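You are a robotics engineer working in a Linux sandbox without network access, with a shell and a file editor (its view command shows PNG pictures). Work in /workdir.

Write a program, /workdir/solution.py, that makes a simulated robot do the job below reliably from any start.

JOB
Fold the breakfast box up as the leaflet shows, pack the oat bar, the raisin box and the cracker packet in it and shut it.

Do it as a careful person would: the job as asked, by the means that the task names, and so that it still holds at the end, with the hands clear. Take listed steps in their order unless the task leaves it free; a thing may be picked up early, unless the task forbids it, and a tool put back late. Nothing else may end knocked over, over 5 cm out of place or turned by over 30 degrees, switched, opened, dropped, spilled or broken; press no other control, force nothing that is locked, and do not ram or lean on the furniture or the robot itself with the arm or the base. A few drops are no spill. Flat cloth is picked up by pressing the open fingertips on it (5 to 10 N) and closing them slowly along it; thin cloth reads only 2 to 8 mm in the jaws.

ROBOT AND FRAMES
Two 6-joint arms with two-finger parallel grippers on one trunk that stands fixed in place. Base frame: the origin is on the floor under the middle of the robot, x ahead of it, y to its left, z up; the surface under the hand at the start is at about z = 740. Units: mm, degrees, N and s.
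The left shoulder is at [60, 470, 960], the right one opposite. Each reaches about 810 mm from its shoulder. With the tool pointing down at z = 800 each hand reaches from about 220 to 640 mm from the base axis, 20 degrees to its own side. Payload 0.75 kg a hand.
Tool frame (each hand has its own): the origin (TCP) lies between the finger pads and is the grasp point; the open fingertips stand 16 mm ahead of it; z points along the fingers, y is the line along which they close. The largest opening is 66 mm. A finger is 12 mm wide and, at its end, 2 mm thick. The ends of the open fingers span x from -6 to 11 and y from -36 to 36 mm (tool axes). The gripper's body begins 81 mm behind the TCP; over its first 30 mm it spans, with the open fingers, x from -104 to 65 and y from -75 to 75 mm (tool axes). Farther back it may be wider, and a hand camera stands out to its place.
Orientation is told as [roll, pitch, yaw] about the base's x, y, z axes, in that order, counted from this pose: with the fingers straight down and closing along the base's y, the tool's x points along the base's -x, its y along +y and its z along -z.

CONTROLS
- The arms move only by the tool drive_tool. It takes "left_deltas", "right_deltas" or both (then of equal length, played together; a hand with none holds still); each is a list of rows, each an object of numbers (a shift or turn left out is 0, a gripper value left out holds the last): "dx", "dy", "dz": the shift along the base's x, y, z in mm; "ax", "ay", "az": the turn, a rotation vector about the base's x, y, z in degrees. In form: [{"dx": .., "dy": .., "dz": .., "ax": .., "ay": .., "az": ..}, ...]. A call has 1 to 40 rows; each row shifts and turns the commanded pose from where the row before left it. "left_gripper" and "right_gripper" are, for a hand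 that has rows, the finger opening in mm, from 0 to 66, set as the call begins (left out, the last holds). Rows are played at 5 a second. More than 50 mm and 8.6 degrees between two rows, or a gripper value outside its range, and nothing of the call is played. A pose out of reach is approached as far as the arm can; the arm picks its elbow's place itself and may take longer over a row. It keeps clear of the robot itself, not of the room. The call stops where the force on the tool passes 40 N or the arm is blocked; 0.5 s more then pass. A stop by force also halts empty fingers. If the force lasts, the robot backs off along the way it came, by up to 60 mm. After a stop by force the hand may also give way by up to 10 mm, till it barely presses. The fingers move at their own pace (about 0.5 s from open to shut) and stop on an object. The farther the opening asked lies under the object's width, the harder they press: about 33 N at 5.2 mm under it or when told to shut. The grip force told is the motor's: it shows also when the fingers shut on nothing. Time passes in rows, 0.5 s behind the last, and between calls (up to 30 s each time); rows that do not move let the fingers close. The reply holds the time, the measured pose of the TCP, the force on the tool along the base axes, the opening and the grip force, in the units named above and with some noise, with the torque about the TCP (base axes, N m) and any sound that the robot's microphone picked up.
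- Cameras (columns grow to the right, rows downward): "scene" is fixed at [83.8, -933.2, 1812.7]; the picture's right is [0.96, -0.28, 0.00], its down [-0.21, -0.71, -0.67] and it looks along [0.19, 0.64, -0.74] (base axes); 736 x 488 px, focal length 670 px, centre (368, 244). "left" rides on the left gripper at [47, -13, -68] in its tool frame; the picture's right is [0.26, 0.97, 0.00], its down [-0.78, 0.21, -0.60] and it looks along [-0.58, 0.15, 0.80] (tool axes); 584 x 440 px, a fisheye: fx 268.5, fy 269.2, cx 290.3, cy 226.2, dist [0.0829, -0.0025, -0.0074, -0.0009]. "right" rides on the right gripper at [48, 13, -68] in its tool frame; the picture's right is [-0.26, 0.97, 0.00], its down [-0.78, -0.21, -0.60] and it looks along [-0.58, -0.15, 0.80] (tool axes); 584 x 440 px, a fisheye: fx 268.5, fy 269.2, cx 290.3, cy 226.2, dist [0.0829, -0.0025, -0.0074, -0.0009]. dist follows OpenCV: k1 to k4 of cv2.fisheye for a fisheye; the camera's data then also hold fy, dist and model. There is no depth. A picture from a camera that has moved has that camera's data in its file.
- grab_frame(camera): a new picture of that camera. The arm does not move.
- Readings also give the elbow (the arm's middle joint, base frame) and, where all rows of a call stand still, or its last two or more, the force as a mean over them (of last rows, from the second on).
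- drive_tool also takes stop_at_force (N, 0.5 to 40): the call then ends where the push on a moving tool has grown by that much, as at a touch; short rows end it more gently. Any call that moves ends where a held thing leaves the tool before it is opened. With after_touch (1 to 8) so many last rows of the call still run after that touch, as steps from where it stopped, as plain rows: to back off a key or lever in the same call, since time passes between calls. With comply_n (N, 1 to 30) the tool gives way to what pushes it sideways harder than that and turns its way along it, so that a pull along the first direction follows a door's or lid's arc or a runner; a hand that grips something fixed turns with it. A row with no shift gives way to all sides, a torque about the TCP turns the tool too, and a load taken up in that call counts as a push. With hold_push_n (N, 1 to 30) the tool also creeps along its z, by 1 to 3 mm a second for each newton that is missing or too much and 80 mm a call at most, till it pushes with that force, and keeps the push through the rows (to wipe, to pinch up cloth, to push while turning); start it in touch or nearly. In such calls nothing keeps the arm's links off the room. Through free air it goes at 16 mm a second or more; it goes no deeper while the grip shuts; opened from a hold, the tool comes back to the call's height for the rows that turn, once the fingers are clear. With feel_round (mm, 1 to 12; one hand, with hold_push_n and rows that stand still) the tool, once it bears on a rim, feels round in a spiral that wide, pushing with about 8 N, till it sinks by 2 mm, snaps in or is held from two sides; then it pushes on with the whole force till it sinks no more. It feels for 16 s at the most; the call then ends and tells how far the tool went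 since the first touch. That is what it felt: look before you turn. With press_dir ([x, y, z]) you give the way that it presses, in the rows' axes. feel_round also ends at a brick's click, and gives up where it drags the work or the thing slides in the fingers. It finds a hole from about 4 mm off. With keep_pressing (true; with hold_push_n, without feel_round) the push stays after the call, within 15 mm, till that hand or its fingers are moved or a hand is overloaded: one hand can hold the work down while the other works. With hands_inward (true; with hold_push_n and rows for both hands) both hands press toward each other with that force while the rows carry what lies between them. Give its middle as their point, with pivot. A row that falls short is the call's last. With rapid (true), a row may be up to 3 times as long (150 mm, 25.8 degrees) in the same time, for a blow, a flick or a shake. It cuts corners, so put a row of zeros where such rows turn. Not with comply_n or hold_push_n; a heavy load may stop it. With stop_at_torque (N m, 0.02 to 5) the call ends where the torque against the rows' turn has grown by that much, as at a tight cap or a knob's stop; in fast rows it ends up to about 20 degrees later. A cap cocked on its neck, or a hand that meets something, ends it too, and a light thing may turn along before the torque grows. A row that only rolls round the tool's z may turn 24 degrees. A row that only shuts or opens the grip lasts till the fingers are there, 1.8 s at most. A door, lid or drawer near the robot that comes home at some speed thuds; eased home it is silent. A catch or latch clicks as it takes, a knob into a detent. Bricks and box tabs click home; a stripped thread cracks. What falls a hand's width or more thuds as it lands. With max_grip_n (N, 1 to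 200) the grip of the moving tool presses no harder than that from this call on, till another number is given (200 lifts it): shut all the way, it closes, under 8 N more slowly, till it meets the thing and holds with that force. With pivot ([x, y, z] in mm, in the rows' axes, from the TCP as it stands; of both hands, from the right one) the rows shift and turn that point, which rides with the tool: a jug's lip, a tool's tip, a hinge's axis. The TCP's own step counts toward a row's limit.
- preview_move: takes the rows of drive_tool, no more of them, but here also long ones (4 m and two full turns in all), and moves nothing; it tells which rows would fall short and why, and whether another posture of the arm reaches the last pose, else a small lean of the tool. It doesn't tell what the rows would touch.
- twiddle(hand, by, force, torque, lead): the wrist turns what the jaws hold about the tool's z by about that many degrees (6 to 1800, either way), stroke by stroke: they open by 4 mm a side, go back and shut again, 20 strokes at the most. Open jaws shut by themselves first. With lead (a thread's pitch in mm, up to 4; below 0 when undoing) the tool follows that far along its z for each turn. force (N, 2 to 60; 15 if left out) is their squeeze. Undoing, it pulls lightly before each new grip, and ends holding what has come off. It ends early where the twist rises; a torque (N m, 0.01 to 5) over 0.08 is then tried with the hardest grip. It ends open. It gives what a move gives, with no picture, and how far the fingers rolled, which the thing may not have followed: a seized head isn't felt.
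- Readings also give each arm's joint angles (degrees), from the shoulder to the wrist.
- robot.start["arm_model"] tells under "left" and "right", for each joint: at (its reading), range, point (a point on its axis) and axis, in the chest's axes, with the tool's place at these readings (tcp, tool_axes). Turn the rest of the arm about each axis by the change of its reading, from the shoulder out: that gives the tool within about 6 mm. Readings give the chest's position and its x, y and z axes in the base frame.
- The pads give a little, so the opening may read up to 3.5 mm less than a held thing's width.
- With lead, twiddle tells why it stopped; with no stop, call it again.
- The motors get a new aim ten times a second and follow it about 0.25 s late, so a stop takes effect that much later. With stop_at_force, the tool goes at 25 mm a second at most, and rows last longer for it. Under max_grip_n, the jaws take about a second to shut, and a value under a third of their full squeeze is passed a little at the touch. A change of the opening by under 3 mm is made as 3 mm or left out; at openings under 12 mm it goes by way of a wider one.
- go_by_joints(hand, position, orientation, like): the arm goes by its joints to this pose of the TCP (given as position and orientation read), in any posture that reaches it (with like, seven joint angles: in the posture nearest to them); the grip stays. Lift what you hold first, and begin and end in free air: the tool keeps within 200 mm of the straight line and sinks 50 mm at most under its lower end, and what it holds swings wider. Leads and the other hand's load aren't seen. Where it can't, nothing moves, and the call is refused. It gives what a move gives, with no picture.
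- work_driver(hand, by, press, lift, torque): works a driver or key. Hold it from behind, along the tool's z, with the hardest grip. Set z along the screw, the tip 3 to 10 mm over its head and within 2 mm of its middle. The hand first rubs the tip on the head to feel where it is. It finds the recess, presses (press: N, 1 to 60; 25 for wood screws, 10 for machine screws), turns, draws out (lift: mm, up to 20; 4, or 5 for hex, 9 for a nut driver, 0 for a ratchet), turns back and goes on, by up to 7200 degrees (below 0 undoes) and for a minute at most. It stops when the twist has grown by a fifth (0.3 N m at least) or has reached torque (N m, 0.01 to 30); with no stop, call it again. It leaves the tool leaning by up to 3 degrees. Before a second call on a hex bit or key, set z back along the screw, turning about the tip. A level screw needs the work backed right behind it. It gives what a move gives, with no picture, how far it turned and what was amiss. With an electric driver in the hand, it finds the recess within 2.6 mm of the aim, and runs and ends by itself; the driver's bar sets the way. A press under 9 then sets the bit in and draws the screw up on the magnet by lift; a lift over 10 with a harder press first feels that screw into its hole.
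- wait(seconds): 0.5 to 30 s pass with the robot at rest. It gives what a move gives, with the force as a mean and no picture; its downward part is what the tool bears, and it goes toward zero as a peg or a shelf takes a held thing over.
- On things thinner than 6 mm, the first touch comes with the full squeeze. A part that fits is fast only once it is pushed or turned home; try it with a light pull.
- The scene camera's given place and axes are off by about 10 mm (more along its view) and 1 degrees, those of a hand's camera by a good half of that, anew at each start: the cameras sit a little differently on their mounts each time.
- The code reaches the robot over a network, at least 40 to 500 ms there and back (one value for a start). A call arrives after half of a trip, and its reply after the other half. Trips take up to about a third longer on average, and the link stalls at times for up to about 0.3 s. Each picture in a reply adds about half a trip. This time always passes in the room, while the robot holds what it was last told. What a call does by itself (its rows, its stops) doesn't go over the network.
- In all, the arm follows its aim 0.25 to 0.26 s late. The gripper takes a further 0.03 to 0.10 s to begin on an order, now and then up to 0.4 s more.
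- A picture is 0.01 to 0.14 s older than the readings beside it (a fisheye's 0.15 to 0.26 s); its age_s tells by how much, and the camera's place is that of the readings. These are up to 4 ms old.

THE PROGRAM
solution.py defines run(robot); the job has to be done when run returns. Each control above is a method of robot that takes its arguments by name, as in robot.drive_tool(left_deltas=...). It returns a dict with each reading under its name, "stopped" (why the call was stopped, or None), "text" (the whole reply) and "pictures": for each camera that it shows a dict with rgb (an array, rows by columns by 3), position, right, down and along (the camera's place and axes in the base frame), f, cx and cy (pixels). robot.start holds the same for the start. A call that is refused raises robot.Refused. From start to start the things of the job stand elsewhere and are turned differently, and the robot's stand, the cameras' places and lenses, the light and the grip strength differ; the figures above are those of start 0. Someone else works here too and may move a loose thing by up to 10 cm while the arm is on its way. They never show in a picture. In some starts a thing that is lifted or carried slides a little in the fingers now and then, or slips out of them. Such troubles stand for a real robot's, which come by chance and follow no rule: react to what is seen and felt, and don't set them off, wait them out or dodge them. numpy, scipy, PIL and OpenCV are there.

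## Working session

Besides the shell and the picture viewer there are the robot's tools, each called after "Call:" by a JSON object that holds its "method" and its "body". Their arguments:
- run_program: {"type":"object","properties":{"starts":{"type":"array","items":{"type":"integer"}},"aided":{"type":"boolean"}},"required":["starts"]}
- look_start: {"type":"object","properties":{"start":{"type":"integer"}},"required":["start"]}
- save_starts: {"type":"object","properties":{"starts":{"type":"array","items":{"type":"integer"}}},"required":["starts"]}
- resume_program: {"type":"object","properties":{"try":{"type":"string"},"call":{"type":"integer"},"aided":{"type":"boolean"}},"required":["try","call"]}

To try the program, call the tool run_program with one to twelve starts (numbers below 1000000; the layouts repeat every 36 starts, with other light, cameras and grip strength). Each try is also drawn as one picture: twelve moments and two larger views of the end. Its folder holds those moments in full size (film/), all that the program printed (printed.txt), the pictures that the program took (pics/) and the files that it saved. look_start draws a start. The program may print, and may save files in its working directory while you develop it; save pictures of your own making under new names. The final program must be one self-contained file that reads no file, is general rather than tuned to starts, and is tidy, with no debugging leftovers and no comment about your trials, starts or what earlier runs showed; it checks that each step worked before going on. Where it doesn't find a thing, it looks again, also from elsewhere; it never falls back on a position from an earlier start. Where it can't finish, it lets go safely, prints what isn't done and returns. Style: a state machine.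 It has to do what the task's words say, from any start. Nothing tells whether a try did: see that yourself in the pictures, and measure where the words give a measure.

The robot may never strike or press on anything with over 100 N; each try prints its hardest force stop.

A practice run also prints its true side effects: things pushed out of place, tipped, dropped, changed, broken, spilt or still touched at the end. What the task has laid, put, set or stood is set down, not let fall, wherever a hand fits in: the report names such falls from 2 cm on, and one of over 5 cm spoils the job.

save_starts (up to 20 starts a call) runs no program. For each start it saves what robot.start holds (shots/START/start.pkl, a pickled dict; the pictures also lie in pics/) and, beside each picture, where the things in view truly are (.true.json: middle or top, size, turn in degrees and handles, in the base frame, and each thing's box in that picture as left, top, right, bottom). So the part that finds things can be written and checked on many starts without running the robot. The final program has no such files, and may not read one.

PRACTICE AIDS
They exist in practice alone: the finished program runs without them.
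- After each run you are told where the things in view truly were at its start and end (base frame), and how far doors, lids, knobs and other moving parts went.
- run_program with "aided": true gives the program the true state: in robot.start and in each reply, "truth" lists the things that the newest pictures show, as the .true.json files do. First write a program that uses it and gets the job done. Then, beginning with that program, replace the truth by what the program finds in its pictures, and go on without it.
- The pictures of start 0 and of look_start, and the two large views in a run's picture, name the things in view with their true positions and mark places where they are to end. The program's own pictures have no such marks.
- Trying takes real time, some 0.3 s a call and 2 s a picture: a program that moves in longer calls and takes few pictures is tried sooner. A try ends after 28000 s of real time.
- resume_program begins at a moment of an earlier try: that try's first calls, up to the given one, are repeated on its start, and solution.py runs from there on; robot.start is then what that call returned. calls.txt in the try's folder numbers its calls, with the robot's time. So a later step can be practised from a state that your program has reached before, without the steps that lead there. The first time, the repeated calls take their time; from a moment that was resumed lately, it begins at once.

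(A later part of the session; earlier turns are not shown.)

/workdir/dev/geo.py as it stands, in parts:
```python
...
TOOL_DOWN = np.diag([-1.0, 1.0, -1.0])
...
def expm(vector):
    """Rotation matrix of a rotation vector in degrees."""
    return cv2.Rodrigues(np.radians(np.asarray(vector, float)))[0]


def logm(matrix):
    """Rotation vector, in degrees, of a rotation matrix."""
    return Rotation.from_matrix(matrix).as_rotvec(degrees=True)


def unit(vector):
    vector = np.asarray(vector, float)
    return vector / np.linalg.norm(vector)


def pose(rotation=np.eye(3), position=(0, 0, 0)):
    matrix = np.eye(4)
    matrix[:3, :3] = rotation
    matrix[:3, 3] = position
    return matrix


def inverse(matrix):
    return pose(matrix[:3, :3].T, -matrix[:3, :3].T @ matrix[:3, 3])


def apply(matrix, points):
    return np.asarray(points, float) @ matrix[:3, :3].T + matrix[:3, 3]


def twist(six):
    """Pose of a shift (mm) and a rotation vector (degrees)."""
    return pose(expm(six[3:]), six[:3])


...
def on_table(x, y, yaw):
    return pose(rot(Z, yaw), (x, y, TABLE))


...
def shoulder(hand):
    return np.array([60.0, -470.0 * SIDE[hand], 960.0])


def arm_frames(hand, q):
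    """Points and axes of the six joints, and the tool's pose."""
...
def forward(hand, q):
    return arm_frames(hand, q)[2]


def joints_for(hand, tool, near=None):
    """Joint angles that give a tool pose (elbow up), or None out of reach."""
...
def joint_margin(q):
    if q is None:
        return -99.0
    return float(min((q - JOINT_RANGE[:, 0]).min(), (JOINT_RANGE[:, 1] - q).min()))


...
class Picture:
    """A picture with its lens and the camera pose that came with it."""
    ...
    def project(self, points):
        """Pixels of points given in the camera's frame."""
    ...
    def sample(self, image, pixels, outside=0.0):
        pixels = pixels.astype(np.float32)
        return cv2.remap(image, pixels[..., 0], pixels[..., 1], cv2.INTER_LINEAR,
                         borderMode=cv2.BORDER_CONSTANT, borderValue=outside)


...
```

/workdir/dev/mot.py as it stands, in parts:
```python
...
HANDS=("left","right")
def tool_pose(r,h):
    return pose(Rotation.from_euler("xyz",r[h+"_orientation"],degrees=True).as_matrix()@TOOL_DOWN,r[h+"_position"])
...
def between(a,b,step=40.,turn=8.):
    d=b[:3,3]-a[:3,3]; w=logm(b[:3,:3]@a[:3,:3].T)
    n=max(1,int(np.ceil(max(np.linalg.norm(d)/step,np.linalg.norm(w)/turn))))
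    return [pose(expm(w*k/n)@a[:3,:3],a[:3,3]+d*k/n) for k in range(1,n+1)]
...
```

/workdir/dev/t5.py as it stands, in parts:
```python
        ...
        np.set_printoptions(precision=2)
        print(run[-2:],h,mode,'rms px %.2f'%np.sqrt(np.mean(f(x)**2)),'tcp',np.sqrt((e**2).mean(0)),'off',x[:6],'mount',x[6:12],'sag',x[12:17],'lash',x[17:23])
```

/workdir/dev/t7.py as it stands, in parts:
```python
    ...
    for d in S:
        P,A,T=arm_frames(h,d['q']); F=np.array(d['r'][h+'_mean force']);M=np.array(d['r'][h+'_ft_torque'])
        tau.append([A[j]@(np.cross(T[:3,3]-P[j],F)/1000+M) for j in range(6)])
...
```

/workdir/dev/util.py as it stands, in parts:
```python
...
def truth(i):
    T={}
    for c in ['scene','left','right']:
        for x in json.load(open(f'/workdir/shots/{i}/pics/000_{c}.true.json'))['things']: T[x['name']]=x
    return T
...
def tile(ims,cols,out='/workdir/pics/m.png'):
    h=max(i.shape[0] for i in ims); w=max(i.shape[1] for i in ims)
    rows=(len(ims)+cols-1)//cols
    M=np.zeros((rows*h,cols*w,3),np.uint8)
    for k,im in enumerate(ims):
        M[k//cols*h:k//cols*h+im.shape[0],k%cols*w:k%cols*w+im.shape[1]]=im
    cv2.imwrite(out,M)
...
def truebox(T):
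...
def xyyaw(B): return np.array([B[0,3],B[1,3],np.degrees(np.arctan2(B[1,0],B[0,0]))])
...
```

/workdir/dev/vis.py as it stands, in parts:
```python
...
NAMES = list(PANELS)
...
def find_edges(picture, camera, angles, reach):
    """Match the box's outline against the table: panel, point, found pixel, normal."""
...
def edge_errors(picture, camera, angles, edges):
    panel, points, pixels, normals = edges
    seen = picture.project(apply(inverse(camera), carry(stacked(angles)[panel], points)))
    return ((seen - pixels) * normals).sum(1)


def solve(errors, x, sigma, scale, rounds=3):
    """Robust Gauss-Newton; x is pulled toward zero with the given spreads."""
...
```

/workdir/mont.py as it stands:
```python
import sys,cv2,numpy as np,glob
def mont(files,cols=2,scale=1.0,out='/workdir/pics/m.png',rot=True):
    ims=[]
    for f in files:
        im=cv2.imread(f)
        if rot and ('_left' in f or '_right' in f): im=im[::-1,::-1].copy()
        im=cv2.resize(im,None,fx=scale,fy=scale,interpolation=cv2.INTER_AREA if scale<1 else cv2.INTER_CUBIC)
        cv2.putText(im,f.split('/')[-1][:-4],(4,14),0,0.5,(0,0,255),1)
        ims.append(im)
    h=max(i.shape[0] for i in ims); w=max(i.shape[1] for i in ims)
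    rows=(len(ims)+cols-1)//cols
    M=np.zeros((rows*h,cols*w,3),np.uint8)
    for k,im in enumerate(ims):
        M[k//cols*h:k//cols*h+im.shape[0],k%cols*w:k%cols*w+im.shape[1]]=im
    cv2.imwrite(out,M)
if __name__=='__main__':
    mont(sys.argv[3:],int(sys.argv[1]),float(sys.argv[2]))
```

```bash
cd /workdir/dev; cat > t8.py <<'EOF'
from util import *
from mot import *
from scipy.optimize import least_squares
np.set_printoptions(precision=2)
for run in ['004_start10','004_start17']:
 L=pickle.load(open(f'../runs/{run}/log.pkl','rb'))
 L=[e for e in L if e['kind']!='pic']
 for h in HANDS:
  S=[]
  for a,b in list(zip(L,L[1:])):
    d=b['cmd'][h][:3,3]-a['cmd'][h][:3,3]
    if np.linalg.norm(d)>1:
        q=np.delete(a['r'][h+'_joint angles'],2); Q=[q]
        for P in between(a['cmd'][h],b['cmd'][h]): Q.append(joints_for(h,P,Q[-1]))
        qm=np.delete(b['r'][h+'_joint angles'],2)
        S.append((b['cmd'][h],qm,Q[-1]-Q[-2],tool_pose(b['r'],h)))
  def errs(x):
    return np.array([joints_for(h,pose(c[:3,:3]@expm(x[3:6]),c[:3,3]+x[:3]),qm)-joints_for(h,T,qm) for c,qm,d,T in S])
  sg=np.array([np.tanh(s[2]/0.2) for s in S])
  f=lambda x:np.r_[(errs(x)-x[6:12]*sg-x[12:18]).ravel(),x[12:18]*.3]
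  x=least_squares(f,np.zeros(18),loss='soft_l1',f_scale=.2).x
  print(run,h,'off',x[:6],'fric',x[6:12],'bias',x[12:],'res',np.std(errs(x)-x[6:12]*sg,0))
  if h=='right' and run[-1]=='0':
    for e,s in zip(errs(x),S): print(e,s[2])
EOF
python3 t8.py
```

```text
Traceback (most recent call last):
  File "/workdir/dev/t8.py", line 16, in <module>
    S.append((b['cmd'][h],qm,Q[-1]-Q[-2],tool_pose(b['r'],h)))
                             ~~~~~^~~~~~
TypeError: unsupported operand type(s) for -: 'NoneType' and 'NoneType'
```

```bash
cd /workdir/dev; sed -i 's/        qm=np.delete(b/        if Q[-1] is None or Q[-2] is None: continue\n&/; s/Q.append(joints_for(h,P,Q\[-1\]))/Q.append(joints_for(h,P,Q[-1] if Q[-1] is not None else q))/' t8.py; python3 t8.py
```

```text
004_start10 left off [ 0.42 -0.97  3.84  0.29 -1.02  0.21] fric [0.05 0.79 0.46 0.14 0.29 0.24] bias [-0.05 -0.88 -0.65 -0.05 -0.19  0.  ] res [0.11 0.59 1.61 0.17 2.12 0.16]
004_start10 right off [-0.06  0.65 10.55 -1.19 -0.76  0.14] fric [0.1  0.6  0.43 0.21 0.19 0.32] bias [-0.1  -1.1  -0.23  0.1  -0.02  0.  ] res [0.17 0.4  0.26 0.21 0.24 0.32]
[-0.71 -1.43  0.33  0.46  0.18 -0.54] [-8.56 -1.78  0.52  0.07  1.19 -8.54]
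[-0.08 -0.42 -0.55  0.26 -0.08 -0.19] [ 1.61  6.31 -5.67  4.66  0.54 -1.69]
[ 0.08 -1.9   0.21 -0.01 -0.04  0.1 ] [ 1.88 -2.32  5.95 11.05 -6.57 -5.05]
[ 0.08 -0.99 -0.37 -0.25 -0.18  0.22] [ 1.2  -0.35  0.39 -3.56 -1.02 -4.34]
[-0.02 -1.98  0.26  0.26 -0.11 -0.04] [ -5.43   0.01   4.81  13.21  -2.16 -13.5 ]
[-0.12 -0.31 -1.13  0.28  0.25  0.31] [ 1.16  2.76 -5.38  1.43  3.43  8.89]
[-0.12 -1.91 -0.05  0.18 -0.07  0.37] [-1.39 -1.2   4.    4.72 -4.17  0.89]
[-0.08 -0.41 -1.07 -0.39  0.43  0.24] [ 3.24  3.13 -8.01 -7.51  6.91  3.22]
[-0.04 -0.63  0.18  0.26 -0.01  0.24] [-2.48  0.42  2.57  5.77 -0.1  -0.03]
[ 0.16 -0.55 -0.44 -0.1   0.05 -0.16] [ 1.19  0.07 -0.07 -4.3   0.48 -2.18]
[-0.16 -1.88  0.27  0.52 -0.28 -0.56] [-0.14 -1.52  2.72  2.05 -3.47 -8.99]
[-0.05 -0.65 -0.28 -0.19 -0.16 -0.59] [-0.89  2.24 -4.82 -2.2   6.79 -6.54]
[ 0.03 -1.83  0.18  0.36 -0.1   0.28] [ 1.28 -0.7   2.99  4.36 -4.68  3.96]
[-0.03 -0.97  0.26  0.2  -0.76 -0.4 ] [ 1.64  0.04  0.   -3.7  -0.95 -4.6 ]
[ 0.16 -2.    0.2  -0.35 -0.35  0.75] [ 1.38 -0.63  0.39 -5.5  -2.32 12.93]
[-0.26 -0.43 -0.5   0.05 -0.08 -0.5 ] [ 0.03  2.36 -3.71 -2.67  5.9  -3.59]
[-0.3  -1.22  0.05  0.58  0.62 -0.84] [ -2.85   0.61   4.23  12.39   2.51 -11.63]
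[-0.29 -1.35 -0.78  0.37  0.42 -0.43] [ 0.   -3.1  -1.5  -3.28  1.41  5.48]
[-0.27 -0.92  0.47 -0.16 -0.49 -0.3 ] [-3.58 -4.11  2.23 -6.17 -0.25 -6.77]
004_start17 left off [ 1.25  0.51  4.25  0.2  -0.84  0.07] fric [0.02 0.76 0.55 0.27 0.33 0.12] bias [-0.1  -1.01 -0.42  0.02 -0.12  0.  ] res [0.14 0.58 0.37 0.18 0.24 0.21]
004_start17 right off [ 0.54  0.26 11.04 -1.14 -0.8   0.15] fric [0.02 0.79 0.43 0.19 0.25 0.13] bias [-0.01 -0.84 -0.69  0.09 -0.01  0.  ] res [0.16 0.57 0.49 0.18 0.26 0.2 ]
```

```bash
cd /workdir/dev; cat > t9.py <<'EOF'
from util import *
from mot import *
D=pickle.load(open('cal.pkl','rb'))
mounts={('10','left'):[4.39,0.09,4.08,-0.29,-0.14,0.46],('10','right'):[0.73,3.72,1.41,0.23,0.36,0.1],('17','left'):[-1.22,5.95,11.62,0.87,-0.43,-0.14],('17','right'):[-4.55,-7.69,0.66,-0.43,0.13,0.3]}
ims=[]
for (st,h),m in mounts.items():
    S=[d for d in D if d['run'].endswith(st) and d['h']==h and d['r'][h+'_width']>60]
    M=np.mean([inverse(d['T'])@d['pic'].told for d in S],0)@twist(np.array(m))
    pic=S[0]['pic']; img=np.max([d['pic'].light for d in S],0)
    for y in (33,-33):
        s=4; x,z=np.meshgrid(np.arange(-45,45,1/s),np.arange(-70,30,1/s))
        im=pic.sample(img,pic.project(apply(inverse(M),np.stack([x,x*0+y,z],-1))))
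        im=cv2.cvtColor(((im/255)**.5*255).astype(np.uint8),cv2.COLOR_GRAY2BGR)
        for k in range(-40,45,10): cv2.line(im,((k+45)*s,0),((k+45)*s,400),(0,0,255) if k==0 else (200,120,0),1)
        for k in list(range(-60,30,20))+[16]: cv2.line(im,(0,(k+70)*s),(400,(k+70)*s),(0,0,255) if k in(0,16) else (200,120,0),1)
        ims.append(im)
tile(ims,4)
EOF
python3 t9.py
```

```text
(no output)
```

View /workdir/pics/m.png

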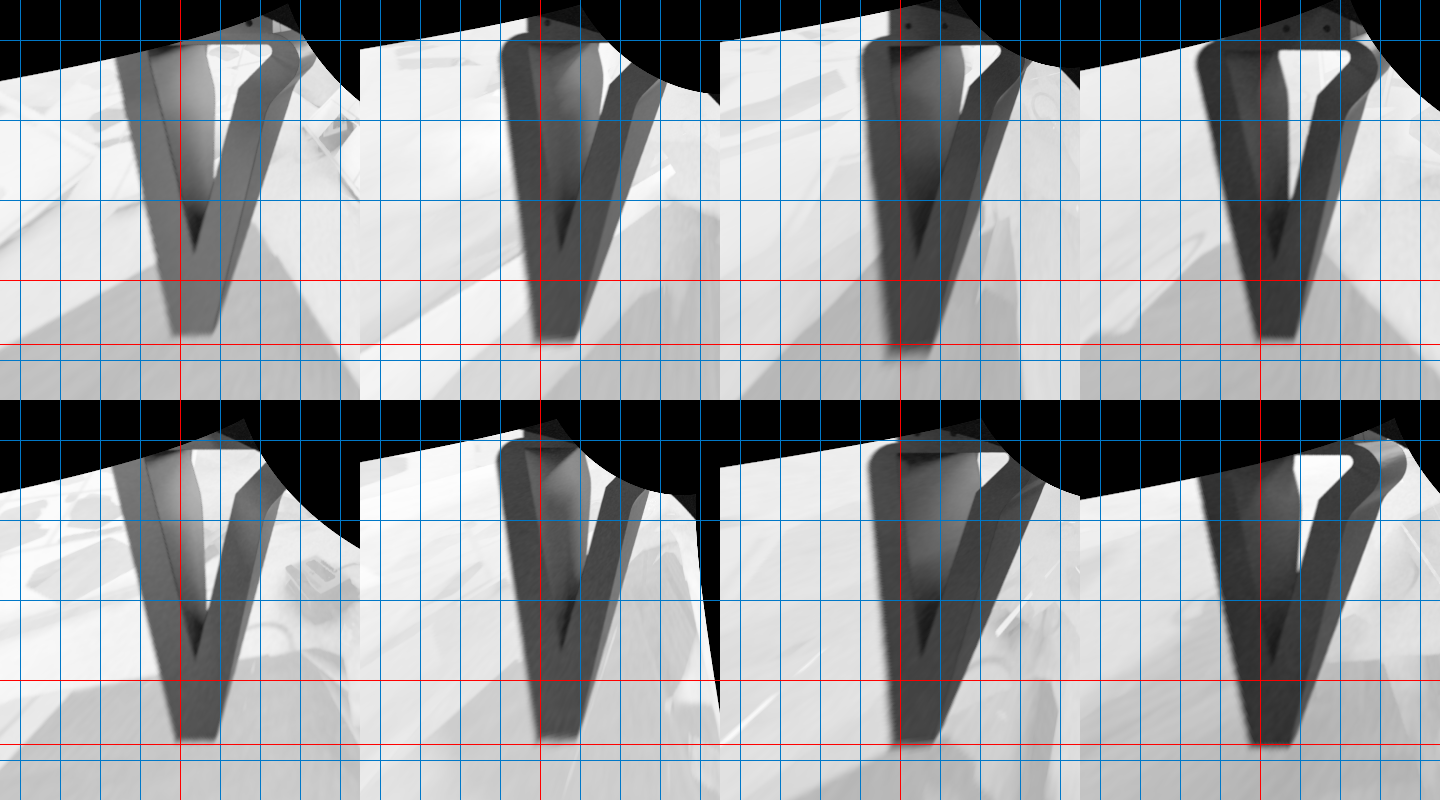

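```bash
cd /workdir/dev; cat > t6.py <<'EOF'
from util import *
from scipy.optimize import least_squares
D=pickle.load(open('cal.pkl','rb'))
np.set_printoptions(precision=2)
def grav(h,q):
    P,A,T=arm_frames(h,q); tau=np.zeros(6)
    masses=[(2,(P[1]+P[2])/2,0.8),(3,(P[2]+P[3])/2,0.9),(6,P[3]+T[:3,2]*90-T[:3,0]*12,0.9)]
    for n,c,m in masses:
        for j in range(n): tau[j]+=A[j]@np.cross(c-P[j],[0,0,-9.81*m])/1000
    return tau
for run in sorted({d['run'] for d in D}):
  for h in ['left','right']:
    S=[d for d in D if d['run']==run and d['h']==h and d['n']>55]
    for d in S:
        d['M']=inverse(d['T'])@d['pic'].told; d['ed']=find_edges(d['pic'],d['C'],{},3); d['g']=grav(h,d['q'])
        ok=abs(edge_errors(d['pic'],d['C'],{},d['ed']))<1; d['ed']=tuple(a[ok] for a in d['ed']); d['fr']=arm_frames(h,d['q'])
    if run[-1]=='0' and h=='right':
        for d in S: print(d['M'][:3,3],logm(d['M'][:3,:3]@S[0]['M'][:3,:3].T),d['T'][:3,3]-d['fr'][2][:3,3],d['r'][h+'_mean force'])
    for mode in ['const','told','told+link','told+link+harm','const+link+harm']:
        def tool(x,d):
            q=d['q']+x[:6]+np.r_[0,x[12:17]]*d['g']
            if 'harm' in mode: q=q+x[26:32]*np.radians(d['q']-np.mean([e['q'] for e in S],0))
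            T=d['T']@inverse(d['fr'][2])@forward(h,q)
            if 'link' in mode:
                P=d['fr'][0]; T[:3,3]+=unit(P[2]-P[1])*x[17]+unit(P[3]-P[2])*x[18]+d['fr'][1][4]*x[19]
            return T
        def cam(x,d): return inverse(d['B']@twist(x[20:26]))@tool(x,d)@(d['M'] if 'told' in mode else S[0]['M'])@twist(x[6:12])
        sig=np.r_[[3]*6,[6]*3,[1]*3,[1]*5,3,3,3,[10,10,10,2,2,2],[2]*6]
        f=lambda x: np.concatenate([edge_errors(d['pic'],cam(x,d),{},d['ed']) for d in S]+[x/sig])
        x=least_squares(f,np.zeros(32)).x
        print(run[-2:],h,mode,'rms px %.2f'%np.sqrt(np.mean(f(x)**2)),*(['link',x[17:20],'harm',x[26:],'base',x[20:26]] if mode=='told+link+harm' else []))
EOF
python3 t6.py
```

```text
10 left const rms px 0.44
10 left told rms px 0.43
10 left told+link rms px 0.43
10 left told+link+harm rms px 0.41 link [ 1.09  1.44 -0.6 ] harm [-0.2  -0.14 -0.35 -0.03 -0.04 -0.04] base [ 5.19 -5.94  1.79  0.05 -0.56 -1.62]
10 left const+link+harm rms px 0.43
[ 46.85  11.32 -68.49] [0. 0. 0.] [-0.49 -0.08  0.19] [6.5, 4.79, -4.84]
[ 48.84  12.91 -67.03] [-0.06  0.07  0.01] [-0.08  0.07  0.01] [-1.42, -1.88, 0.05]
[ 48.91  12.7  -67.77] [-0.11  0.05 -0.02] [0.05 0.14 0.22] [8.07, 5.94, -3.95]
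[ 47.37  11.48 -67.53] [0.01 0.02 0.04] [ 0.24 -0.34  0.27] [-6.34, -10.83, 0.41]
[ 46.39  11.89 -67.9 ] [ 0.07 -0.05 -0.01] [ 0.03 -0.37  0.38] [6.97, 6.77, -4.52]
[ 46.73  11.62 -67.46] [ 0.06  0.01 -0.07] [-0.17 -0.33  0.4 ] [-4.63, -9.86, -0.1]
[ 47.49  10.97 -67.4 ] [-0.02  0.05 -0.03] [-0.67 -0.28  0.7 ] [5.73, 7.81, -3.9]
[ 48.53  11.75 -67.4 ] [0.01 0.09 0.04] [-0.59  0.22  0.5 ] [-8.48, -6.27, -0.12]
[ 47.05  11.36 -68.09] [0.09 0.07 0.07] [ 0.09 -0.13  0.58] [7.94, 6.74, -4.73]
[ 46.23  12.03 -67.82] [-0.02 -0.05 -0.02] [ 0.02 -0.84  0.38] [5.85, 9.87, -2.92]
[ 46.64  11.72 -67.15] [-0.   -0.1  -0.03] [-0.23 -0.47 -0.17] [-6.56, -9.4, 0.26]
[ 46.29  12.42 -68.45] [ 0.1  -0.06  0.07] [-0.63 -0.43 -0.07] [5.91, 5.07, -4.58]
10 right const rms px 0.38
10 right told rms px 0.37
10 right told+link rms px 0.37
10 right told+link+harm rms px 0.36 link [-1.33 -1.21 -0.09] harm [ 0.43  0.7   0.17 -0.13  0.02  0.05] base [-2.24 -2.05 -1.81 -0.3   0.16 -0.02]
10 right const+link+harm rms px 0.38
17 left const rms px 0.52
17 left told rms px 0.52
17 left told+link rms px 0.49
17 left told+link+harm rms px 0.46 link [ 1.34  1.72 -1.33] harm [ 0.07 -0.83 -0.9  -0.66 -0.06  0.  ] base [ 7.3   3.23  2.3  -0.28  0.27  0.78]
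17 left const+link+harm rms px 0.44
17 right const rms px 0.41
17 right told rms px 0.41
17 right told+link rms px 0.41
17 right told+link+harm rms px 0.39 link [ 1.34  2.52 -0.08] harm [-0.1  -0.25 -0.67 -0.12 -0.42  0.01] base [  2.02   8.84 -10.32  -0.71   0.7    0.01]
17 right const+link+harm rms px 0.39
```

```bash
cd /workdir/dev; cat > est.py <<'EOF'
from vis import *

HANDS = ("left", "right")
HINGES = NAMES[1:]
TIP = np.array([3.3, 0.0, 15.5])
MOUNT = {"left": pose(Rotation.from_matrix([[0.256, -0.776, -0.577], [0.967, 0.206, 0.152], [0.0, -0.597, 0.802]]).as_matrix(), (47.3, -11.8, -68.3)),
         "right": pose(Rotation.from_matrix([[-0.257, -0.776, -0.577], [0.966, -0.206, -0.154], [0.0, -0.597, 0.802]]).as_matrix(), (47.3, 11.8, -68.3))}


def weight_torques(hand, q):
    """Rough gravity torques at shoulder and elbow, about 1 in a usual posture."""
    points, axes, tool = arm_frames(hand, q)
    masses = ((points[1] + points[2]) / 2, (points[2] + points[3]) / 2, points[3] + 90 * tool[:3, 2])
    levers = [sum(axes[j] @ np.cross(m - points[j], -Z) for m in masses[j - 1:]) for j in (1, 2)]
    return np.array([0, levers[0] / 900, levers[1] / 400, 0, 0, 0])


class World:
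    """Gaussian estimate of the arms' and cameras' errors, the box's place and its crease angles."""

    ARM_SPREAD = [4, 4, 4, 0.4, 0.4, 0.4] + [1.5, 1, 1, 4, 3, 3] + [0.4, 0.4] + [5, 5, 5, 0.7, 0.7, 0.7]
    ARM = {"left": slice(0, 20), "right": slice(20, 40)}
    SCENE, BOX, ANGLES = slice(40, 46), slice(46, 49), slice(49, 49 + len(HINGES))

    def __init__(self):
        spread = self.ARM_SPREAD * 2 + [12, 12, 18, 1.1, 1.1, 1.1] + [40, 40, 4] + [0.05] * len(HINGES)
        self.x = np.zeros(len(spread))
        self.cov = np.diag(np.square(spread, dtype=float))

    def box(self, x=None):
        return on_table(*(self.x if x is None else x)[self.BOX])

    def angles(self, x=None):
        return dict(zip(HINGES, (self.x if x is None else x)[self.ANGLES]))

    def arm_error(self, hand, q, x):
        e = x[self.ARM[hand]]
        base = pose(position=shoulder(hand)) @ twist(e[:6]) @ pose(position=-shoulder(hand))
        return base, e[6:12] + np.r_[0, e[12:14], 0, 0, 0] * weight_torques(hand, q)

    def tool(self, hand, q, x=None):
        """True pose of the tool at these joint readings."""
        base, offsets = self.arm_error(hand, q, self.x if x is None else x)
        return base @ forward(hand, q + offsets)

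    def readings_for(self, hand, tool, near):
        """Joint readings at which the tool truly has this pose."""
        base, offsets = self.arm_error(hand, near, self.x)
        q = joints_for(hand, inverse(base) @ tool, near + offsets)
        return None if q is None else q - self.arm_error(hand, q, self.x)[1]

    def mount(self, hand, x=None):
        return MOUNT[hand] @ twist((self.x if x is None else x)[self.ARM[hand]][14:])

    def camera(self, picture, x=None):
        x = self.x if x is None else x
        if picture.name == "scene":
            return picture.told @ twist(x[self.SCENE])
        return self.tool(picture.name, picture.joints, x) @ self.mount(picture.name, x)

    def loosen(self, shift=0.0, turn=0.0, **angles):
        """Add doubt to the box's place; set creases to (expected angle, spread)."""
        self.cov[self.BOX, self.BOX] += np.diag(np.square([shift, shift, turn]))
        for name, (value, spread) in angles.items():
            i = self.ANGLES.start + HINGES.index(name)
            self.x[i] = value
            self.cov[i, :] = self.cov[:, i] = 0
            self.cov[i, i] = spread ** 2

    def update(self, pictures, reaches=(12, 8, 5, 3, 3)):
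        """Fit the box's outline in the pictures; returns the share and number of edge points that agree."""
        count = len(self.x)
        jitter = np.tile([0.5, 0.5, 0.5, 0.12, 0.12, 0.12], len(pictures))
        prior = np.zeros((count + len(jitter),) * 2)
        prior[:count, :count] = np.linalg.inv(self.cov)
        prior[count:, count:] = np.diag(jitter ** -2.0)
        start = np.r_[self.x, 0 * jitter]
        x = start.copy()

        def view(k, v):
            return inverse(self.box(v)) @ self.camera(pictures[k], v) @ twist(v[count + 6 * k:count + 6 * k + 6])

        for reach in reaches:
            now, slopes = [], []
            for k, picture in enumerate(pictures):
                camera, angles = view(k, x), self.angles(x)
                edges = find_edges(picture, camera, angles, reach)
                errors = edge_errors(picture, camera, angles, edges)
                slope = np.zeros((len(errors), len(x)))
                local = np.column_stack([(edge_errors(picture, camera @ twist(0.01 * e), angles, edges) - errors) / 0.01
                                         for e in np.eye(6)])
                own = self.SCENE if picture.name == "scene" else self.ARM[picture.name]
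                for i in np.r_[own, self.BOX, count + 6 * k:count + 6 * k + 6]:
                    change = inverse(camera) @ view(k, x + 0.01 * np.eye(len(x))[i])
                    slope[:, i] = local @ np.r_[change[:3, 3], logm(change[:3, :3])] / 0.01
                for i, name in enumerate(HINGES, self.ANGLES.start):
                    if self.cov[i, i] > 0.01:
                        moved = {**angles, name: angles[name] + 0.01}
                        slope[:, i] = (edge_errors(picture, camera, moved, edges) - errors) / 0.01
                now.append(errors)
                slopes.append(slope)
            now, slope = np.concatenate(now), np.concatenate(slopes)
            step, scale = np.zeros(len(x)), reach / 4
            for _ in range(6):
                weight = 1 / (1 + ((now + slope @ step) / scale) ** 2) / max(scale, 1.2) ** 2
                normal = slope.T @ (slope * weight[:, None]) + prior
                step = -np.linalg.solve(normal, slope.T @ (weight * now) + prior @ (x - start))
            x = x + step
        self.x, self.cov = x[:count], np.linalg.inv(normal)[:count, :count]
        good = int((np.abs(now + slope @ step) < 1.2).sum())
        return good / max(len(now), 1), good
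EOF
cat > mot.py <<'EOF'
from est import *
import pickle,time
KEYS=("dx","dy","dz","ax","ay","az")
def tool_pose(r,h):
    return pose(Rotation.from_euler("xyz",r[h+"_orientation"],degrees=True).as_matrix()@TOOL_DOWN,r[h+"_position"])
def rpy(p,r=0,pi=0,y=0):
    return pose(Rotation.from_euler("xyz",[r,pi,y],degrees=True).as_matrix()@TOOL_DOWN,p)
def gap(a,b):
    return np.r_[b[:3,3]-a[:3,3],logm(b[:3,:3]@a[:3,:3].T)]
def between(a,b,step=40.,turn=7.):
    d=gap(a,b)
    n=max(1,int(np.ceil(max(np.linalg.norm(d[:3])/step,np.linalg.norm(d[3:])/turn))))
    return [pose(expm(d[3:]*k/n)@a[:3,:3],a[:3,3]+d[:3]*k/n) for k in range(1,n+1)]
class Unreachable(Exception): pass

class Arm:
    """Keeps one arm's command, and learns how far sag and friction leave the arm behind it."""
    def __init__(self,hand,reply):
        self.hand=hand
        self.q=np.delete(reply[hand+"_joint angles"],2)
        self.read(reply)
        self.command=tool_pose(reply,hand)
        self.aim=self.q.copy()
        self.slip=np.zeros(6)
        self.lag=np.r_[np.zeros(6),-0.8,-0.5,0.08,0.7,0.45,0.2,0.25,0.2]
        self.cov=np.diag(np.square([3,3,4,.7,.7,.7,.4,.4,.05,.25,.2,.08,.08,.08]))
        self.lag[:6]=-np.linalg.solve(self.terms(self.q,self.slip)[:,:6],self.terms(self.q,self.slip)@self.lag)
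    def read(self,reply):
        told=np.delete(reply[self.hand+"_joint angles"],2)
        q=joints_for(self.hand,tool_pose(reply,self.hand),told)
        self.q=q if q is not None and abs(q-told).max()<0.6 else told
        self.width=reply[self.hand+"_width"]
        self.force=np.array(reply[self.hand+"_wrist_force"])
    def jacobian(self,q):
        points,axes,tool=arm_frames(self.hand,q)
        return np.hstack([np.radians(np.cross(axes,tool[:3,3]-points)),axes]).T,tool
    def terms(self,q,slip):
        jac,tool=self.jacobian(q)
        fixed=np.eye(6); fixed[3:,3:]=tool[:3,:3]
        return np.hstack([fixed,(jac*weight_torques(self.hand,q))[:,1:3],jac*slip])
    def command_for(self,q):
        self.slip=np.clip(self.slip+(q-self.aim)/0.2,-1,1)
        self.aim=q
        lead,tool=self.terms(q,self.slip)@self.lag,forward(self.hand,q)
        return pose(expm(lead[3:])@tool[:3,:3],tool[:3,3]+lead[:3])
    def learn(self):
        terms=self.terms(self.q,self.slip); jac,tool=self.jacobian(self.q)
        noise=jac@np.diag(np.square(0.06+0.35*self.lag[8:]*(2-abs(self.slip))))@jac.T+np.diag([.3]*3+[.01]*3)
        gain=self.cov@terms.T@np.linalg.inv(terms@self.cov@terms.T+noise)
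        self.lag=self.lag+gain@(gap(tool,self.command)-terms@self.lag)
        self.cov=self.cov-gain@terms@self.cov+np.diag([.05]*3+[.002]*3+[0]*8)

class Rig:
    def __init__(s,robot,state=None):
        s.robot=robot; s.r=robot.start; s.log=[]; s.n=0
        s.arms={h:Arm(h,s.r) for h in HANDS}; s.world=World()
        s.f=open('log.txt','w'); s.truth={}
        s.goal={h:s.at(h) for h in HANDS}
        if state: s.n,s.arms,s.world,s.goal,s.truth=pickle.load(open(state,'rb'))
        s.note('start',s.r)
    def mark(s,name):
        pickle.dump((s.n,s.arms,s.world,s.goal,s.truth),open(name+'.pkl','wb')); s.say('MARK',name,'call',s.n,'t',s.r['time_s']); s.save()
    def say(s,*a):
        with np.printoptions(precision=1,suppress=True,linewidth=200): print(*a,file=s.f,flush=True)
    def note(s,kind,r,**kw):
        for t in r.get('truth',[]): s.truth[t['name']]=dict(t,n=s.n)
        s.log.append(dict(kind=kind,n=s.n,x=s.world.x.copy(),cov=s.world.cov.copy(),q={h:s.arms[h].q for h in HANDS},goal=dict(s.goal),r={k:v for k,v in r.items() if k not in('text',)},**kw))
    def save(s): pickle.dump(s.log,open('log.pkl','wb'))
    def at(s,h): return s.world.tool(h,s.arms[h].q)
    def play(s,paths,grip={},rest=0,free=False,**kw):
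        n=max(len(p) for p in paths.values())
        joints={}
        for h,p in paths.items():
            q=s.arms[h].aim; joints[h]=[]
            for T in list(p)+[p[-1]]*(n+rest-len(p)):
                q=s.world.readings_for(h,T,q)
                if joint_margin(q)<0: raise Unreachable((h,T.round(2),q))
                joints[h].append(q)
        rows={h:[] for h in paths}
        for k in range(n+rest):
            goals={h:s.arms[h].command_for(joints[h][k]) for h in paths}
            steps={h:gap(s.arms[h].command,goals[h]) for h in paths}
            parts=max(int(max(np.linalg.norm(d[:3])/49.5,np.linalg.norm(d[3:])/8.5))+1 for d in steps.values())
            for h in paths:
                rows[h]+=[dict(zip(KEYS,map(float,steps[h]/parts)))]*parts
                s.arms[h].command=goals[h]
        s.goal.update({h:p[-1] for h,p in paths.items()})
        total=len(next(iter(rows.values())))
        for a in range(0,total,40):
            args=dict(kw)
            for h in paths:
                args[h+'_deltas']=rows[h][a:a+40]
                if h in grip: args[h+'_gripper']=float(grip[h])
            s.r=s.robot.drive_tool(**args); s.n+=1
            for h in HANDS: s.arms[h].read(s.r)
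            s.note('move',s.r)
            if s.r['stopped']:
                s.say('STOP',s.r['stopped'])
                for h in paths:
                    A=s.arms[h]; A.aim=A.q.copy(); A.slip*=0; A.command=A.command_for(A.q); s.goal[h]=s.at(h)
                    A.cov[:6,:6]+=np.diag([25]*3+[1]*3)
                return False
        if free:
            for h in paths: s.arms[h].learn()
        return True
    def go(s,goals,grip={},rest=0,step=40.,turn=7.,**kw):
        paths={}
        for h,Ts in goals.items():
            paths[h]=[]; a=s.goal[h]
            for T in (Ts if isinstance(Ts,list) else [Ts]): paths[h]+=between(a,T,step,turn); a=T
        return s.play(paths,grip,rest,**kw)
    def picture(s,c,data):
        p=Picture(data); p.name=c
        if c!='scene': p.joints=s.arms[c].q
        return p
    def look(s,c):
        f=s.robot.grab_frame(camera=c); s.n+=1; s.note('pic',f)
        return s.picture(c,f['pictures'][c])
EOF
cat > t10.py <<'EOF'
from util import *
from mot import *
for run in ['../runs/004_start10','../runs/004_start17']:
    L=pickle.load(open(run+'/log.pkl','rb')); B=truebox({t['name']:t for t in L[0]['r']['truth']})
    D=[d for d in pickle.load(open('cal.pkl','rb')) if d['run']==run and d['n']>50]
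    W=World(); W.x[W.BOX]=xyyaw(B); W.cov[W.BOX,W.BOX]=np.eye(3)*.3
    P=[]
    for d in D:
        p=d['pic']; p.name=d['h']; p.joints=joints_for(d['h'],d['T'],d['q']); t=time.time()
        if sum(x.name==p.name for x in P)<1: r=W.update([p],(40,30,20,12,8,5,3))
        else: r=W.update([p],(24,16,12,8,5,3))
        P.append(p)
        if r[0]<.9: print(r,time.time()-t)
    p=Picture([e for e in L if e['kind']=='pic'][0]['r']['pictures']['scene']); p.name='scene'; print(W.update([p],(30,20,12,8,5,3)),time.time()-t)
    print(W.x[:49].round(2).tolist())
    pickle.dump(W,open('W%s.pkl'%run[-2:],'wb'))
EOF
python3 t10.py
```

```text
(1.0, 140) 0.2903411388397217
[-9.67, 0.81, 1.31, 0.13, 0.55, -0.03, 0.18, -0.56, -0.22, 0.74, -3.99, -1.56, 0.02, 0.11, 3.51, -0.03, 3.65, -0.24, 0.1, 0.1, -3.37, -0.64, 1.19, 0.15, 0.06, -0.03, -0.45, -0.01, 0.48, -0.27, -0.58, -2.83, -0.09, -0.04, 1.02, 3.05, 1.36, 0.21, 0.47, 0.17, -7.23, 1.55, -13.93, 0.94, 0.71, 0.39, 335.22, -22.34, -5.62]
(0.8282828282828283, 82) 0.16515278816223145
(0.8869565217391304, 102) 0.19200658798217773
(0.8648648648648649, 96) 0.16327238082885742
(0.897196261682243, 96) 0.1647031307220459
(0.9908256880733946, 108) 0.27745509147644043
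[0.69, -3.59, 2.33, 0.3, -0.32, -0.05, 0.56, 0.32, 0.26, -2.11, -0.25, -1.71, -0.04, -0.04, -1.7, 5.42, 11.58, 0.86, -0.35, -0.18, -0.87, -8.69, -0.29, 0.47, 0.0, -0.15, -2.18, 0.02, -0.18, 7.11, 0.38, 0.55, -0.01, 0.05, -4.1, -8.18, 0.55, -0.42, 0.23, 0.29, -3.77, 14.6, -16.47, -0.6, 0.82, 1.0, 350.89, 15.96, 16.22]
```

```bash
cd /workdir; cat > dev/ex.py <<'EOF'
from mot import *
TN={'side+':'left side','side-':'right side','fear+':'left front ear','fear-':'right front ear','bear+':'left back ear','bear-':'right back ear','front':'front wall','top':'wall top','inner':'inner wall','back':'back wall','lid':'lid','wing+':'left lid wing','wing-':'right lid wing','tuck':'lid flap'}
def frame(point,ahead,closing,tip_y=0.):
    """tool pose with z along ahead, y near closing, the tip (at tool y = tip_y) on point"""
    z=unit(ahead); y=unit(np.asarray(closing,float)-np.dot(closing,z)*z); R=np.column_stack([np.cross(y,z),y,z])
    return pose(R,np.asarray(point,float)-R@(TIP+Y*tip_y))
def status(g,tag,*names):
    t=g.truth; b=t.get('breakfast box',{})
    B=g.world.box()
    out=[tag,'n',g.n,'box',b.get('centre'),b.get('yaw'),b.get('tilt')]
    for n in names:
        e=t.get('breakfast box '+TN[n]); out+=[n,None if e is None else (e['now'] if e['n']==g.n else '(%s)'%e['now'])]
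    for h in HANDS:
        if h in getattr(g,'show',HANDS): out+=[h[0],'tip',apply(inverse(B)@g.at(h),TIP),'err',B[:3,:3].T@gap(g.goal[h],g.at(h))[:3],'F',B[:3,:3].T@g.arms[h].force]
    g.say(*out)
def sd(a): return np.sin(np.radians(a))
def cd(a): return np.cos(np.radians(a))
EOF
cat > solution.py <<'EOF'
import sys; sys.path.insert(0,'/workdir/dev')
from ex import *
def run(robot):
    g=Rig(robot); g.world=pickle.load(open('/workdir/dev/W10.pkl','rb')); g.goal={h:g.at(h) for h in HANDS}
    B=g.world.box()
    def L(p): return B@frame(p,[0.15,-.45,-1],Y)
    def R(u,z,a=10,w=40): return B@frame([u,-60,z],[-sd(a),0.15,-cd(a)],X,w/2)
    g.go({'left':L([0,60,100]),'right':R(152,100)},grip={'left':0,'right':40},rest=1,free=True); status(g,'above')
    g.go({'left':L([0,60,50]),'right':R(152,60)},rest=1,free=True); status(g,'above')
    g.go({'left':L([0,60,15]),'right':R(152,15)},rest=1,free=True); status(g,'near')
    g.go({'left':L([0,60,-5]),'right':R(152,-2)},rest=1,step=8); status(g,'down')
    g.look('right'); g.look('scene'); g.mark('down'); g.show=['right']
    for u in [147,144,141]:
        g.go({'right':R(u,-1)},rest=1); status(g,'in','side+')
    for a in [5,10,20,30,45,60,75,90]:
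        g.go({'right':R(96.5+44*cd(a),44*sd(a)*0.85,10)},rest=1,step=5); status(g,'arc%d'%a,'side+','fear+')
        if a in (10,45,90): g.look('right'); g.look('scene')
    for u in [110,125,140,160]:
        g.go({'right':R(u,30,10)},rest=1,step=5); status(g,'back','side+')
    robot.wait(seconds=10)
    g.go({'right':R(160,80,10)},rest=1); status(g,'back','side+')
    g.save()
EOF
cat > dev/show.sh <<'EOF'
#!/bin/bash
d=$(ls -d /workdir/runs/* | tail -1); echo $d; cat $d/log.txt | cut -c1-${1:-230}
EOF
chmod +x dev/show.sh
```

```text
(no output)
```

Call:
{"method": "run_program", "body": {"starts": [10], "aided": true}}

```text
start 10: the program ran to its end; ended at 46 s after 29 calls; force stops 0; side effects: early box is still touched; picture: runs/005_start10/film.png
truly, at the start (base frame, mm): breakfast box middle [335.0, -22.0, 741.0], turned 175.0 degrees; oat bar middle [253.0, 392.0, 750.0], turned -6.0 degrees; breakfast box inside top [335.0, -24.0, 743.0], turned 175.0 degrees; raisin box middle [420.0, 389.0, 749.0], turned 81.0 degrees; cracker packet middle [583.0, 158.0, 750.0], turned 11.0 degrees; breakfast box right side middle [215.0, -12.0, 741.0], turned to 0.0 degrees (shut 90.0, open 0.0); breakfast box back wall middle [324.0, -148.0, 741.0], turned to -0.0 degrees (shut 90.0, open 0.0); breakfast box front wall middle [346.0, 103.0, 741.0], turned to -0.0 degrees (shut 90.0, open 0.0); breakfast box right back ear middle [204.0, -136.0, 741.0], turned to 0.0 degrees (shut 90.0, open 0.0); breakfast box right front ear middle [226.0, 115.0, 741.0], turned to -0.0 degrees (shut 90.0, open 0.0); breakfast box wall top middle [348.0, 130.0, 741.0], turned to -0.0 degrees (shut 90.0, open 0.0); breakfast box left side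 middle [455.0, -33.0, 741.0], turned to 0.0 degrees (shut 90.0, open 0.0); breakfast box inner wall middle [351.0, 157.0, 741.0], turned to 0.0 degrees (shut 90.0, open 0.0); breakfast box left back ear middle [444.0, -158.0, 741.0], turned to 0.0 degrees (shut 90.0, open 0.0); breakfast box left front ear middle [466.0, 94.0, 741.0], turned to -0.0 degrees (shut 90.0, open 0.0); breakfast box lid middle [313.0, -268.0, 741.0], turned to 0.0 degrees (shut 90.0, open 0.0)
truly, at the end (base frame, mm): breakfast box middle [337.0, -31.0, 741.0], turned 174.0 degrees; oat bar middle [253.0, 392.0, 750.0], turned -6.0 degrees; breakfast box inside top [337.0, -32.0, 743.0], turned 174.0 degrees; raisin box middle [420.0, 389.0, 749.0], turned 81.0 degrees; cracker packet middle [583.0, 158.0, 750.0], turned 11.0 degrees; breakfast box front wall middle [351.0, 94.0, 742.0], turned to 0.0 degrees (shut 90.0, open 0.0); breakfast box wall top middle [354.0, 121.0, 742.0], turned to -0.0 degrees (shut 90.0, open 0.0); breakfast box left side middle [457.0, -44.0, 741.0], turned to 0.0 degrees (shut 90.0, open 0.0); breakfast box inner wall middle [357.0, 148.0, 742.0], turned to -0.0 degrees (shut 90.0, open 0.0); breakfast box left back ear middle [443.0, -168.0, 742.0], turned to 0.0 degrees (shut 90.0, open 0.0); breakfast box right front ear middle [231.0, 109.0, 742.0], turned to 0.0 degrees (shut 90.0, open 0.0); breakfast box left front ear middle [471.0, 83.0, 742.0], turned to 0.0 degrees (shut 90.0, open 0.0); breakfast box right side middle [217.0, -18.0, 742.0], turned to 0.0 degrees (shut 90.0, open 0.0); breakfast box back wall middle [323.0, -156.0, 741.0], turned to 0.0 degrees (shut 90.0, open 0.0); breakfast box left lid wing middle [420.0, -291.0, 742.0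], turned to 0.0 degrees (shut 90.0, open 0.0); breakfast box right back ear middle [204.0, -142.0, 742.0], turned to 0.2 degrees (shut 90.0, open 0.0)
truly, parts that move: breakfast box right side turns from 90 (shut) to 0 (open) degrees: 0 at the start, 0 to 0 on the way, 0 at the end; breakfast box back wall turns from 90 (shut) to 0 (open) degrees: -0 at the start, -0 to -0 on the way, 0 at the end; breakfast box front wall turns from 90 (shut) to 0 (open) degrees: -0 at the start, -0 to -0 on the way, 0 at the end; breakfast box right back ear turns from 90 (shut) to 0 (open) degrees: 0 at the start, 0 to 0.2 on the way, 0.2 at the end; breakfast box right front ear turns from 90 (shut) to 0 (open) degrees: -0 at the start, -0 to -0 on the way, 0 at the end; breakfast box wall top turns from 90 (shut) to 0 (open) degrees: -0 at the start, -0 to -0 on the way, -0 at the end; breakfast box left side turns from 90 (shut) to 0 (open) degrees: 0 at the start, 0 to 0.1 on the way, 0 at the end; breakfast box inner wall turns from 90 (shut) to 0 (open) degrees: 0 at the start, 0 to 0 on the way, -0 at the end
```

```bash
cd /workdir; dev/show.sh; python3 mont.py 4 0.65 $(ls -d runs/* | tail -1)/pics/0{0[1-9],[1-9]?}_*.png
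```

```text
/workdir/runs/005_start10
above n 1 box [335.0, -22.0, 741.0] 175.0 0 l tip [-0.3 59.9 97.6] err [-0.3 -0.1 -2.4] F [-5.7  5.   2. ] r tip [135.  -60.6 102.7] err [ 2.6 -0.2 -0.7] F [-10.4  -9.6  -0.3]
above n 2 box [335.0, -22.0, 741.0] 175.0 0 l tip [-0.9 60.8 48.8] err [-0.9  0.7 -1.2] F [-0.1 -0.7  3. ] r tip [132.  -61.5  62.5] err [-0.3 -0.9 -0.8] F [1.8 0.9 3.5]
near n 3 box [335.0, -22.0, 741.0] 175.0 0 l tip [-0.2 60.5 15.6] err [-0.2  0.5  0.6] F [ 0.7 -0.7  4.2] r tip [131.4 -60.8  19. ] err [-0.8 -0.4  0.6] F [1.6 1.7 2.7]
down n 4 box [338.0, -28.0, 741.0] 175.0 0 l tip [ 3.  56.1  4.7] err [ 2.9 -3.7  9.6] F [-6.6  7.6 16.3] r tip [130.7 -61.6   5.4] err [-1.5 -1.1  4. ] F [-8.  -7.7  9.7]
MARK down call 6 t 8.3
in n 7 box [338.0, -29.0, 741.0] 175.0 0 side+ 0.1 r tip [130.4 -61.5   5.4] err [ 3.  -1.1  3. ] F [10.8  8.3  0.6]
in n 8 box [338.0, -29.0, 741.0] 175.0 0 side+ 0.1 r tip [130.1 -61.3   5.3] err [ 5.6 -0.9  2.9] F [12.9  9.9 -1.2]
in n 9 box [338.0, -29.0, 741.0] 175.0 0 side+ 0.1 r tip [128.7 -62.    5.3] err [ 7.2 -1.6  2.9] F [13.8 10.2 -2. ]
arc5 n 10 box [337.0, -30.0, 741.0] 174.0 0 side+ 0.0 fear+ 0.0 r tip [125.9 -65.    5.8] err [ 5.2 -4.5 -0.8] F [ 4.   0.9 -3. ]
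arc10 n 11 box [337.0, -30.0, 741.0] 174.0 0 side+ 0.0 fear+ 0.0 r tip [126.  -65.    6.8] err [ 5.8 -4.5 -3. ] F [14.2  9.  -5.7]
arc20 n 14 box [337.0, -30.0, 741.0] 174.0 0 side+ 0.0 fear+ 0.0 r tip [114.9 -61.   10.5] err [-3.  -0.3 -5.6] F [ 9.   8.4 -5.3]
arc30 n 15 box [337.0, -30.0, 741.0] 174.0 0 side+ 0.0 fear+ 0.0 r tip [114.  -61.5  17.3] err [-0.7 -0.9 -4.8] F [10.9 10.2 -6.4]
arc45 n 16 box [337.0, -30.0, 741.0] 174.0 0 side+ 0.0 fear+ 0.0 r tip [107.4 -60.5  24.9] err [-0.4  0.1 -4.9] F [10.2 10.4 -5.6]
arc60 n 19 box [337.0, -30.0, 741.0] 174.0 0 side+ 0.0 fear+ 0.0 r tip [ 97.5 -61.2  30.8] err [-1.1 -0.6 -5. ] F [11.3 10.1 -5. ]
arc75 n 20 box [337.0, -30.0, 741.0] 174.0 0 side+ 0.0 fear+ 0.0 r tip [ 87.4 -60.6  35.6] err [-0.7 -0.1 -3.9] F [10.2 10.4 -5.3]
arc90 n 21 box [337.0, -30.0, 741.0] 174.0 0 side+ 0.0 fear+ 0.0 r tip [ 75.5 -61.7  37.3] err [-1.2 -1.2 -3.5] F [ 9.8  9.  -4.4]
back n 24 box [337.0, -30.0, 741.0] 174.0 0 side+ 0.0 r tip [ 87.8 -60.4  32.6] err [-2.4  0.2 -0.8] F [-8.4 -8.9  1.5]
back n 25 box [337.0, -30.0, 741.0] 174.0 0 side+ 0.0 r tip [102.8 -61.5  31.9] err [-2.4 -0.9 -1.5] F [-9.  -8.8  1.9]
back n 26 box [337.0, -31.0, 741.0] 174.0 0 side+ 0.0 r tip [119.1 -62.1  31.7] err [-1.1 -1.5 -1.7] F [-9.9 -9.1  1.9]
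back n 27 box [337.0, -31.0, 741.0] 174.0 0 side+ 0.0 r tip [138.5 -60.7  31.7] err [-1.7 -0.1 -1.7] F [-8.1 -7.9  1. ]
back n 28 box [337.0, -31.0, 741.0] 174.0 0 side+ 0.0 r tip [139.1 -62.3  77.6] err [-1.  -1.6 -5.8] F [ 1.9  2.2 -4.4]
```

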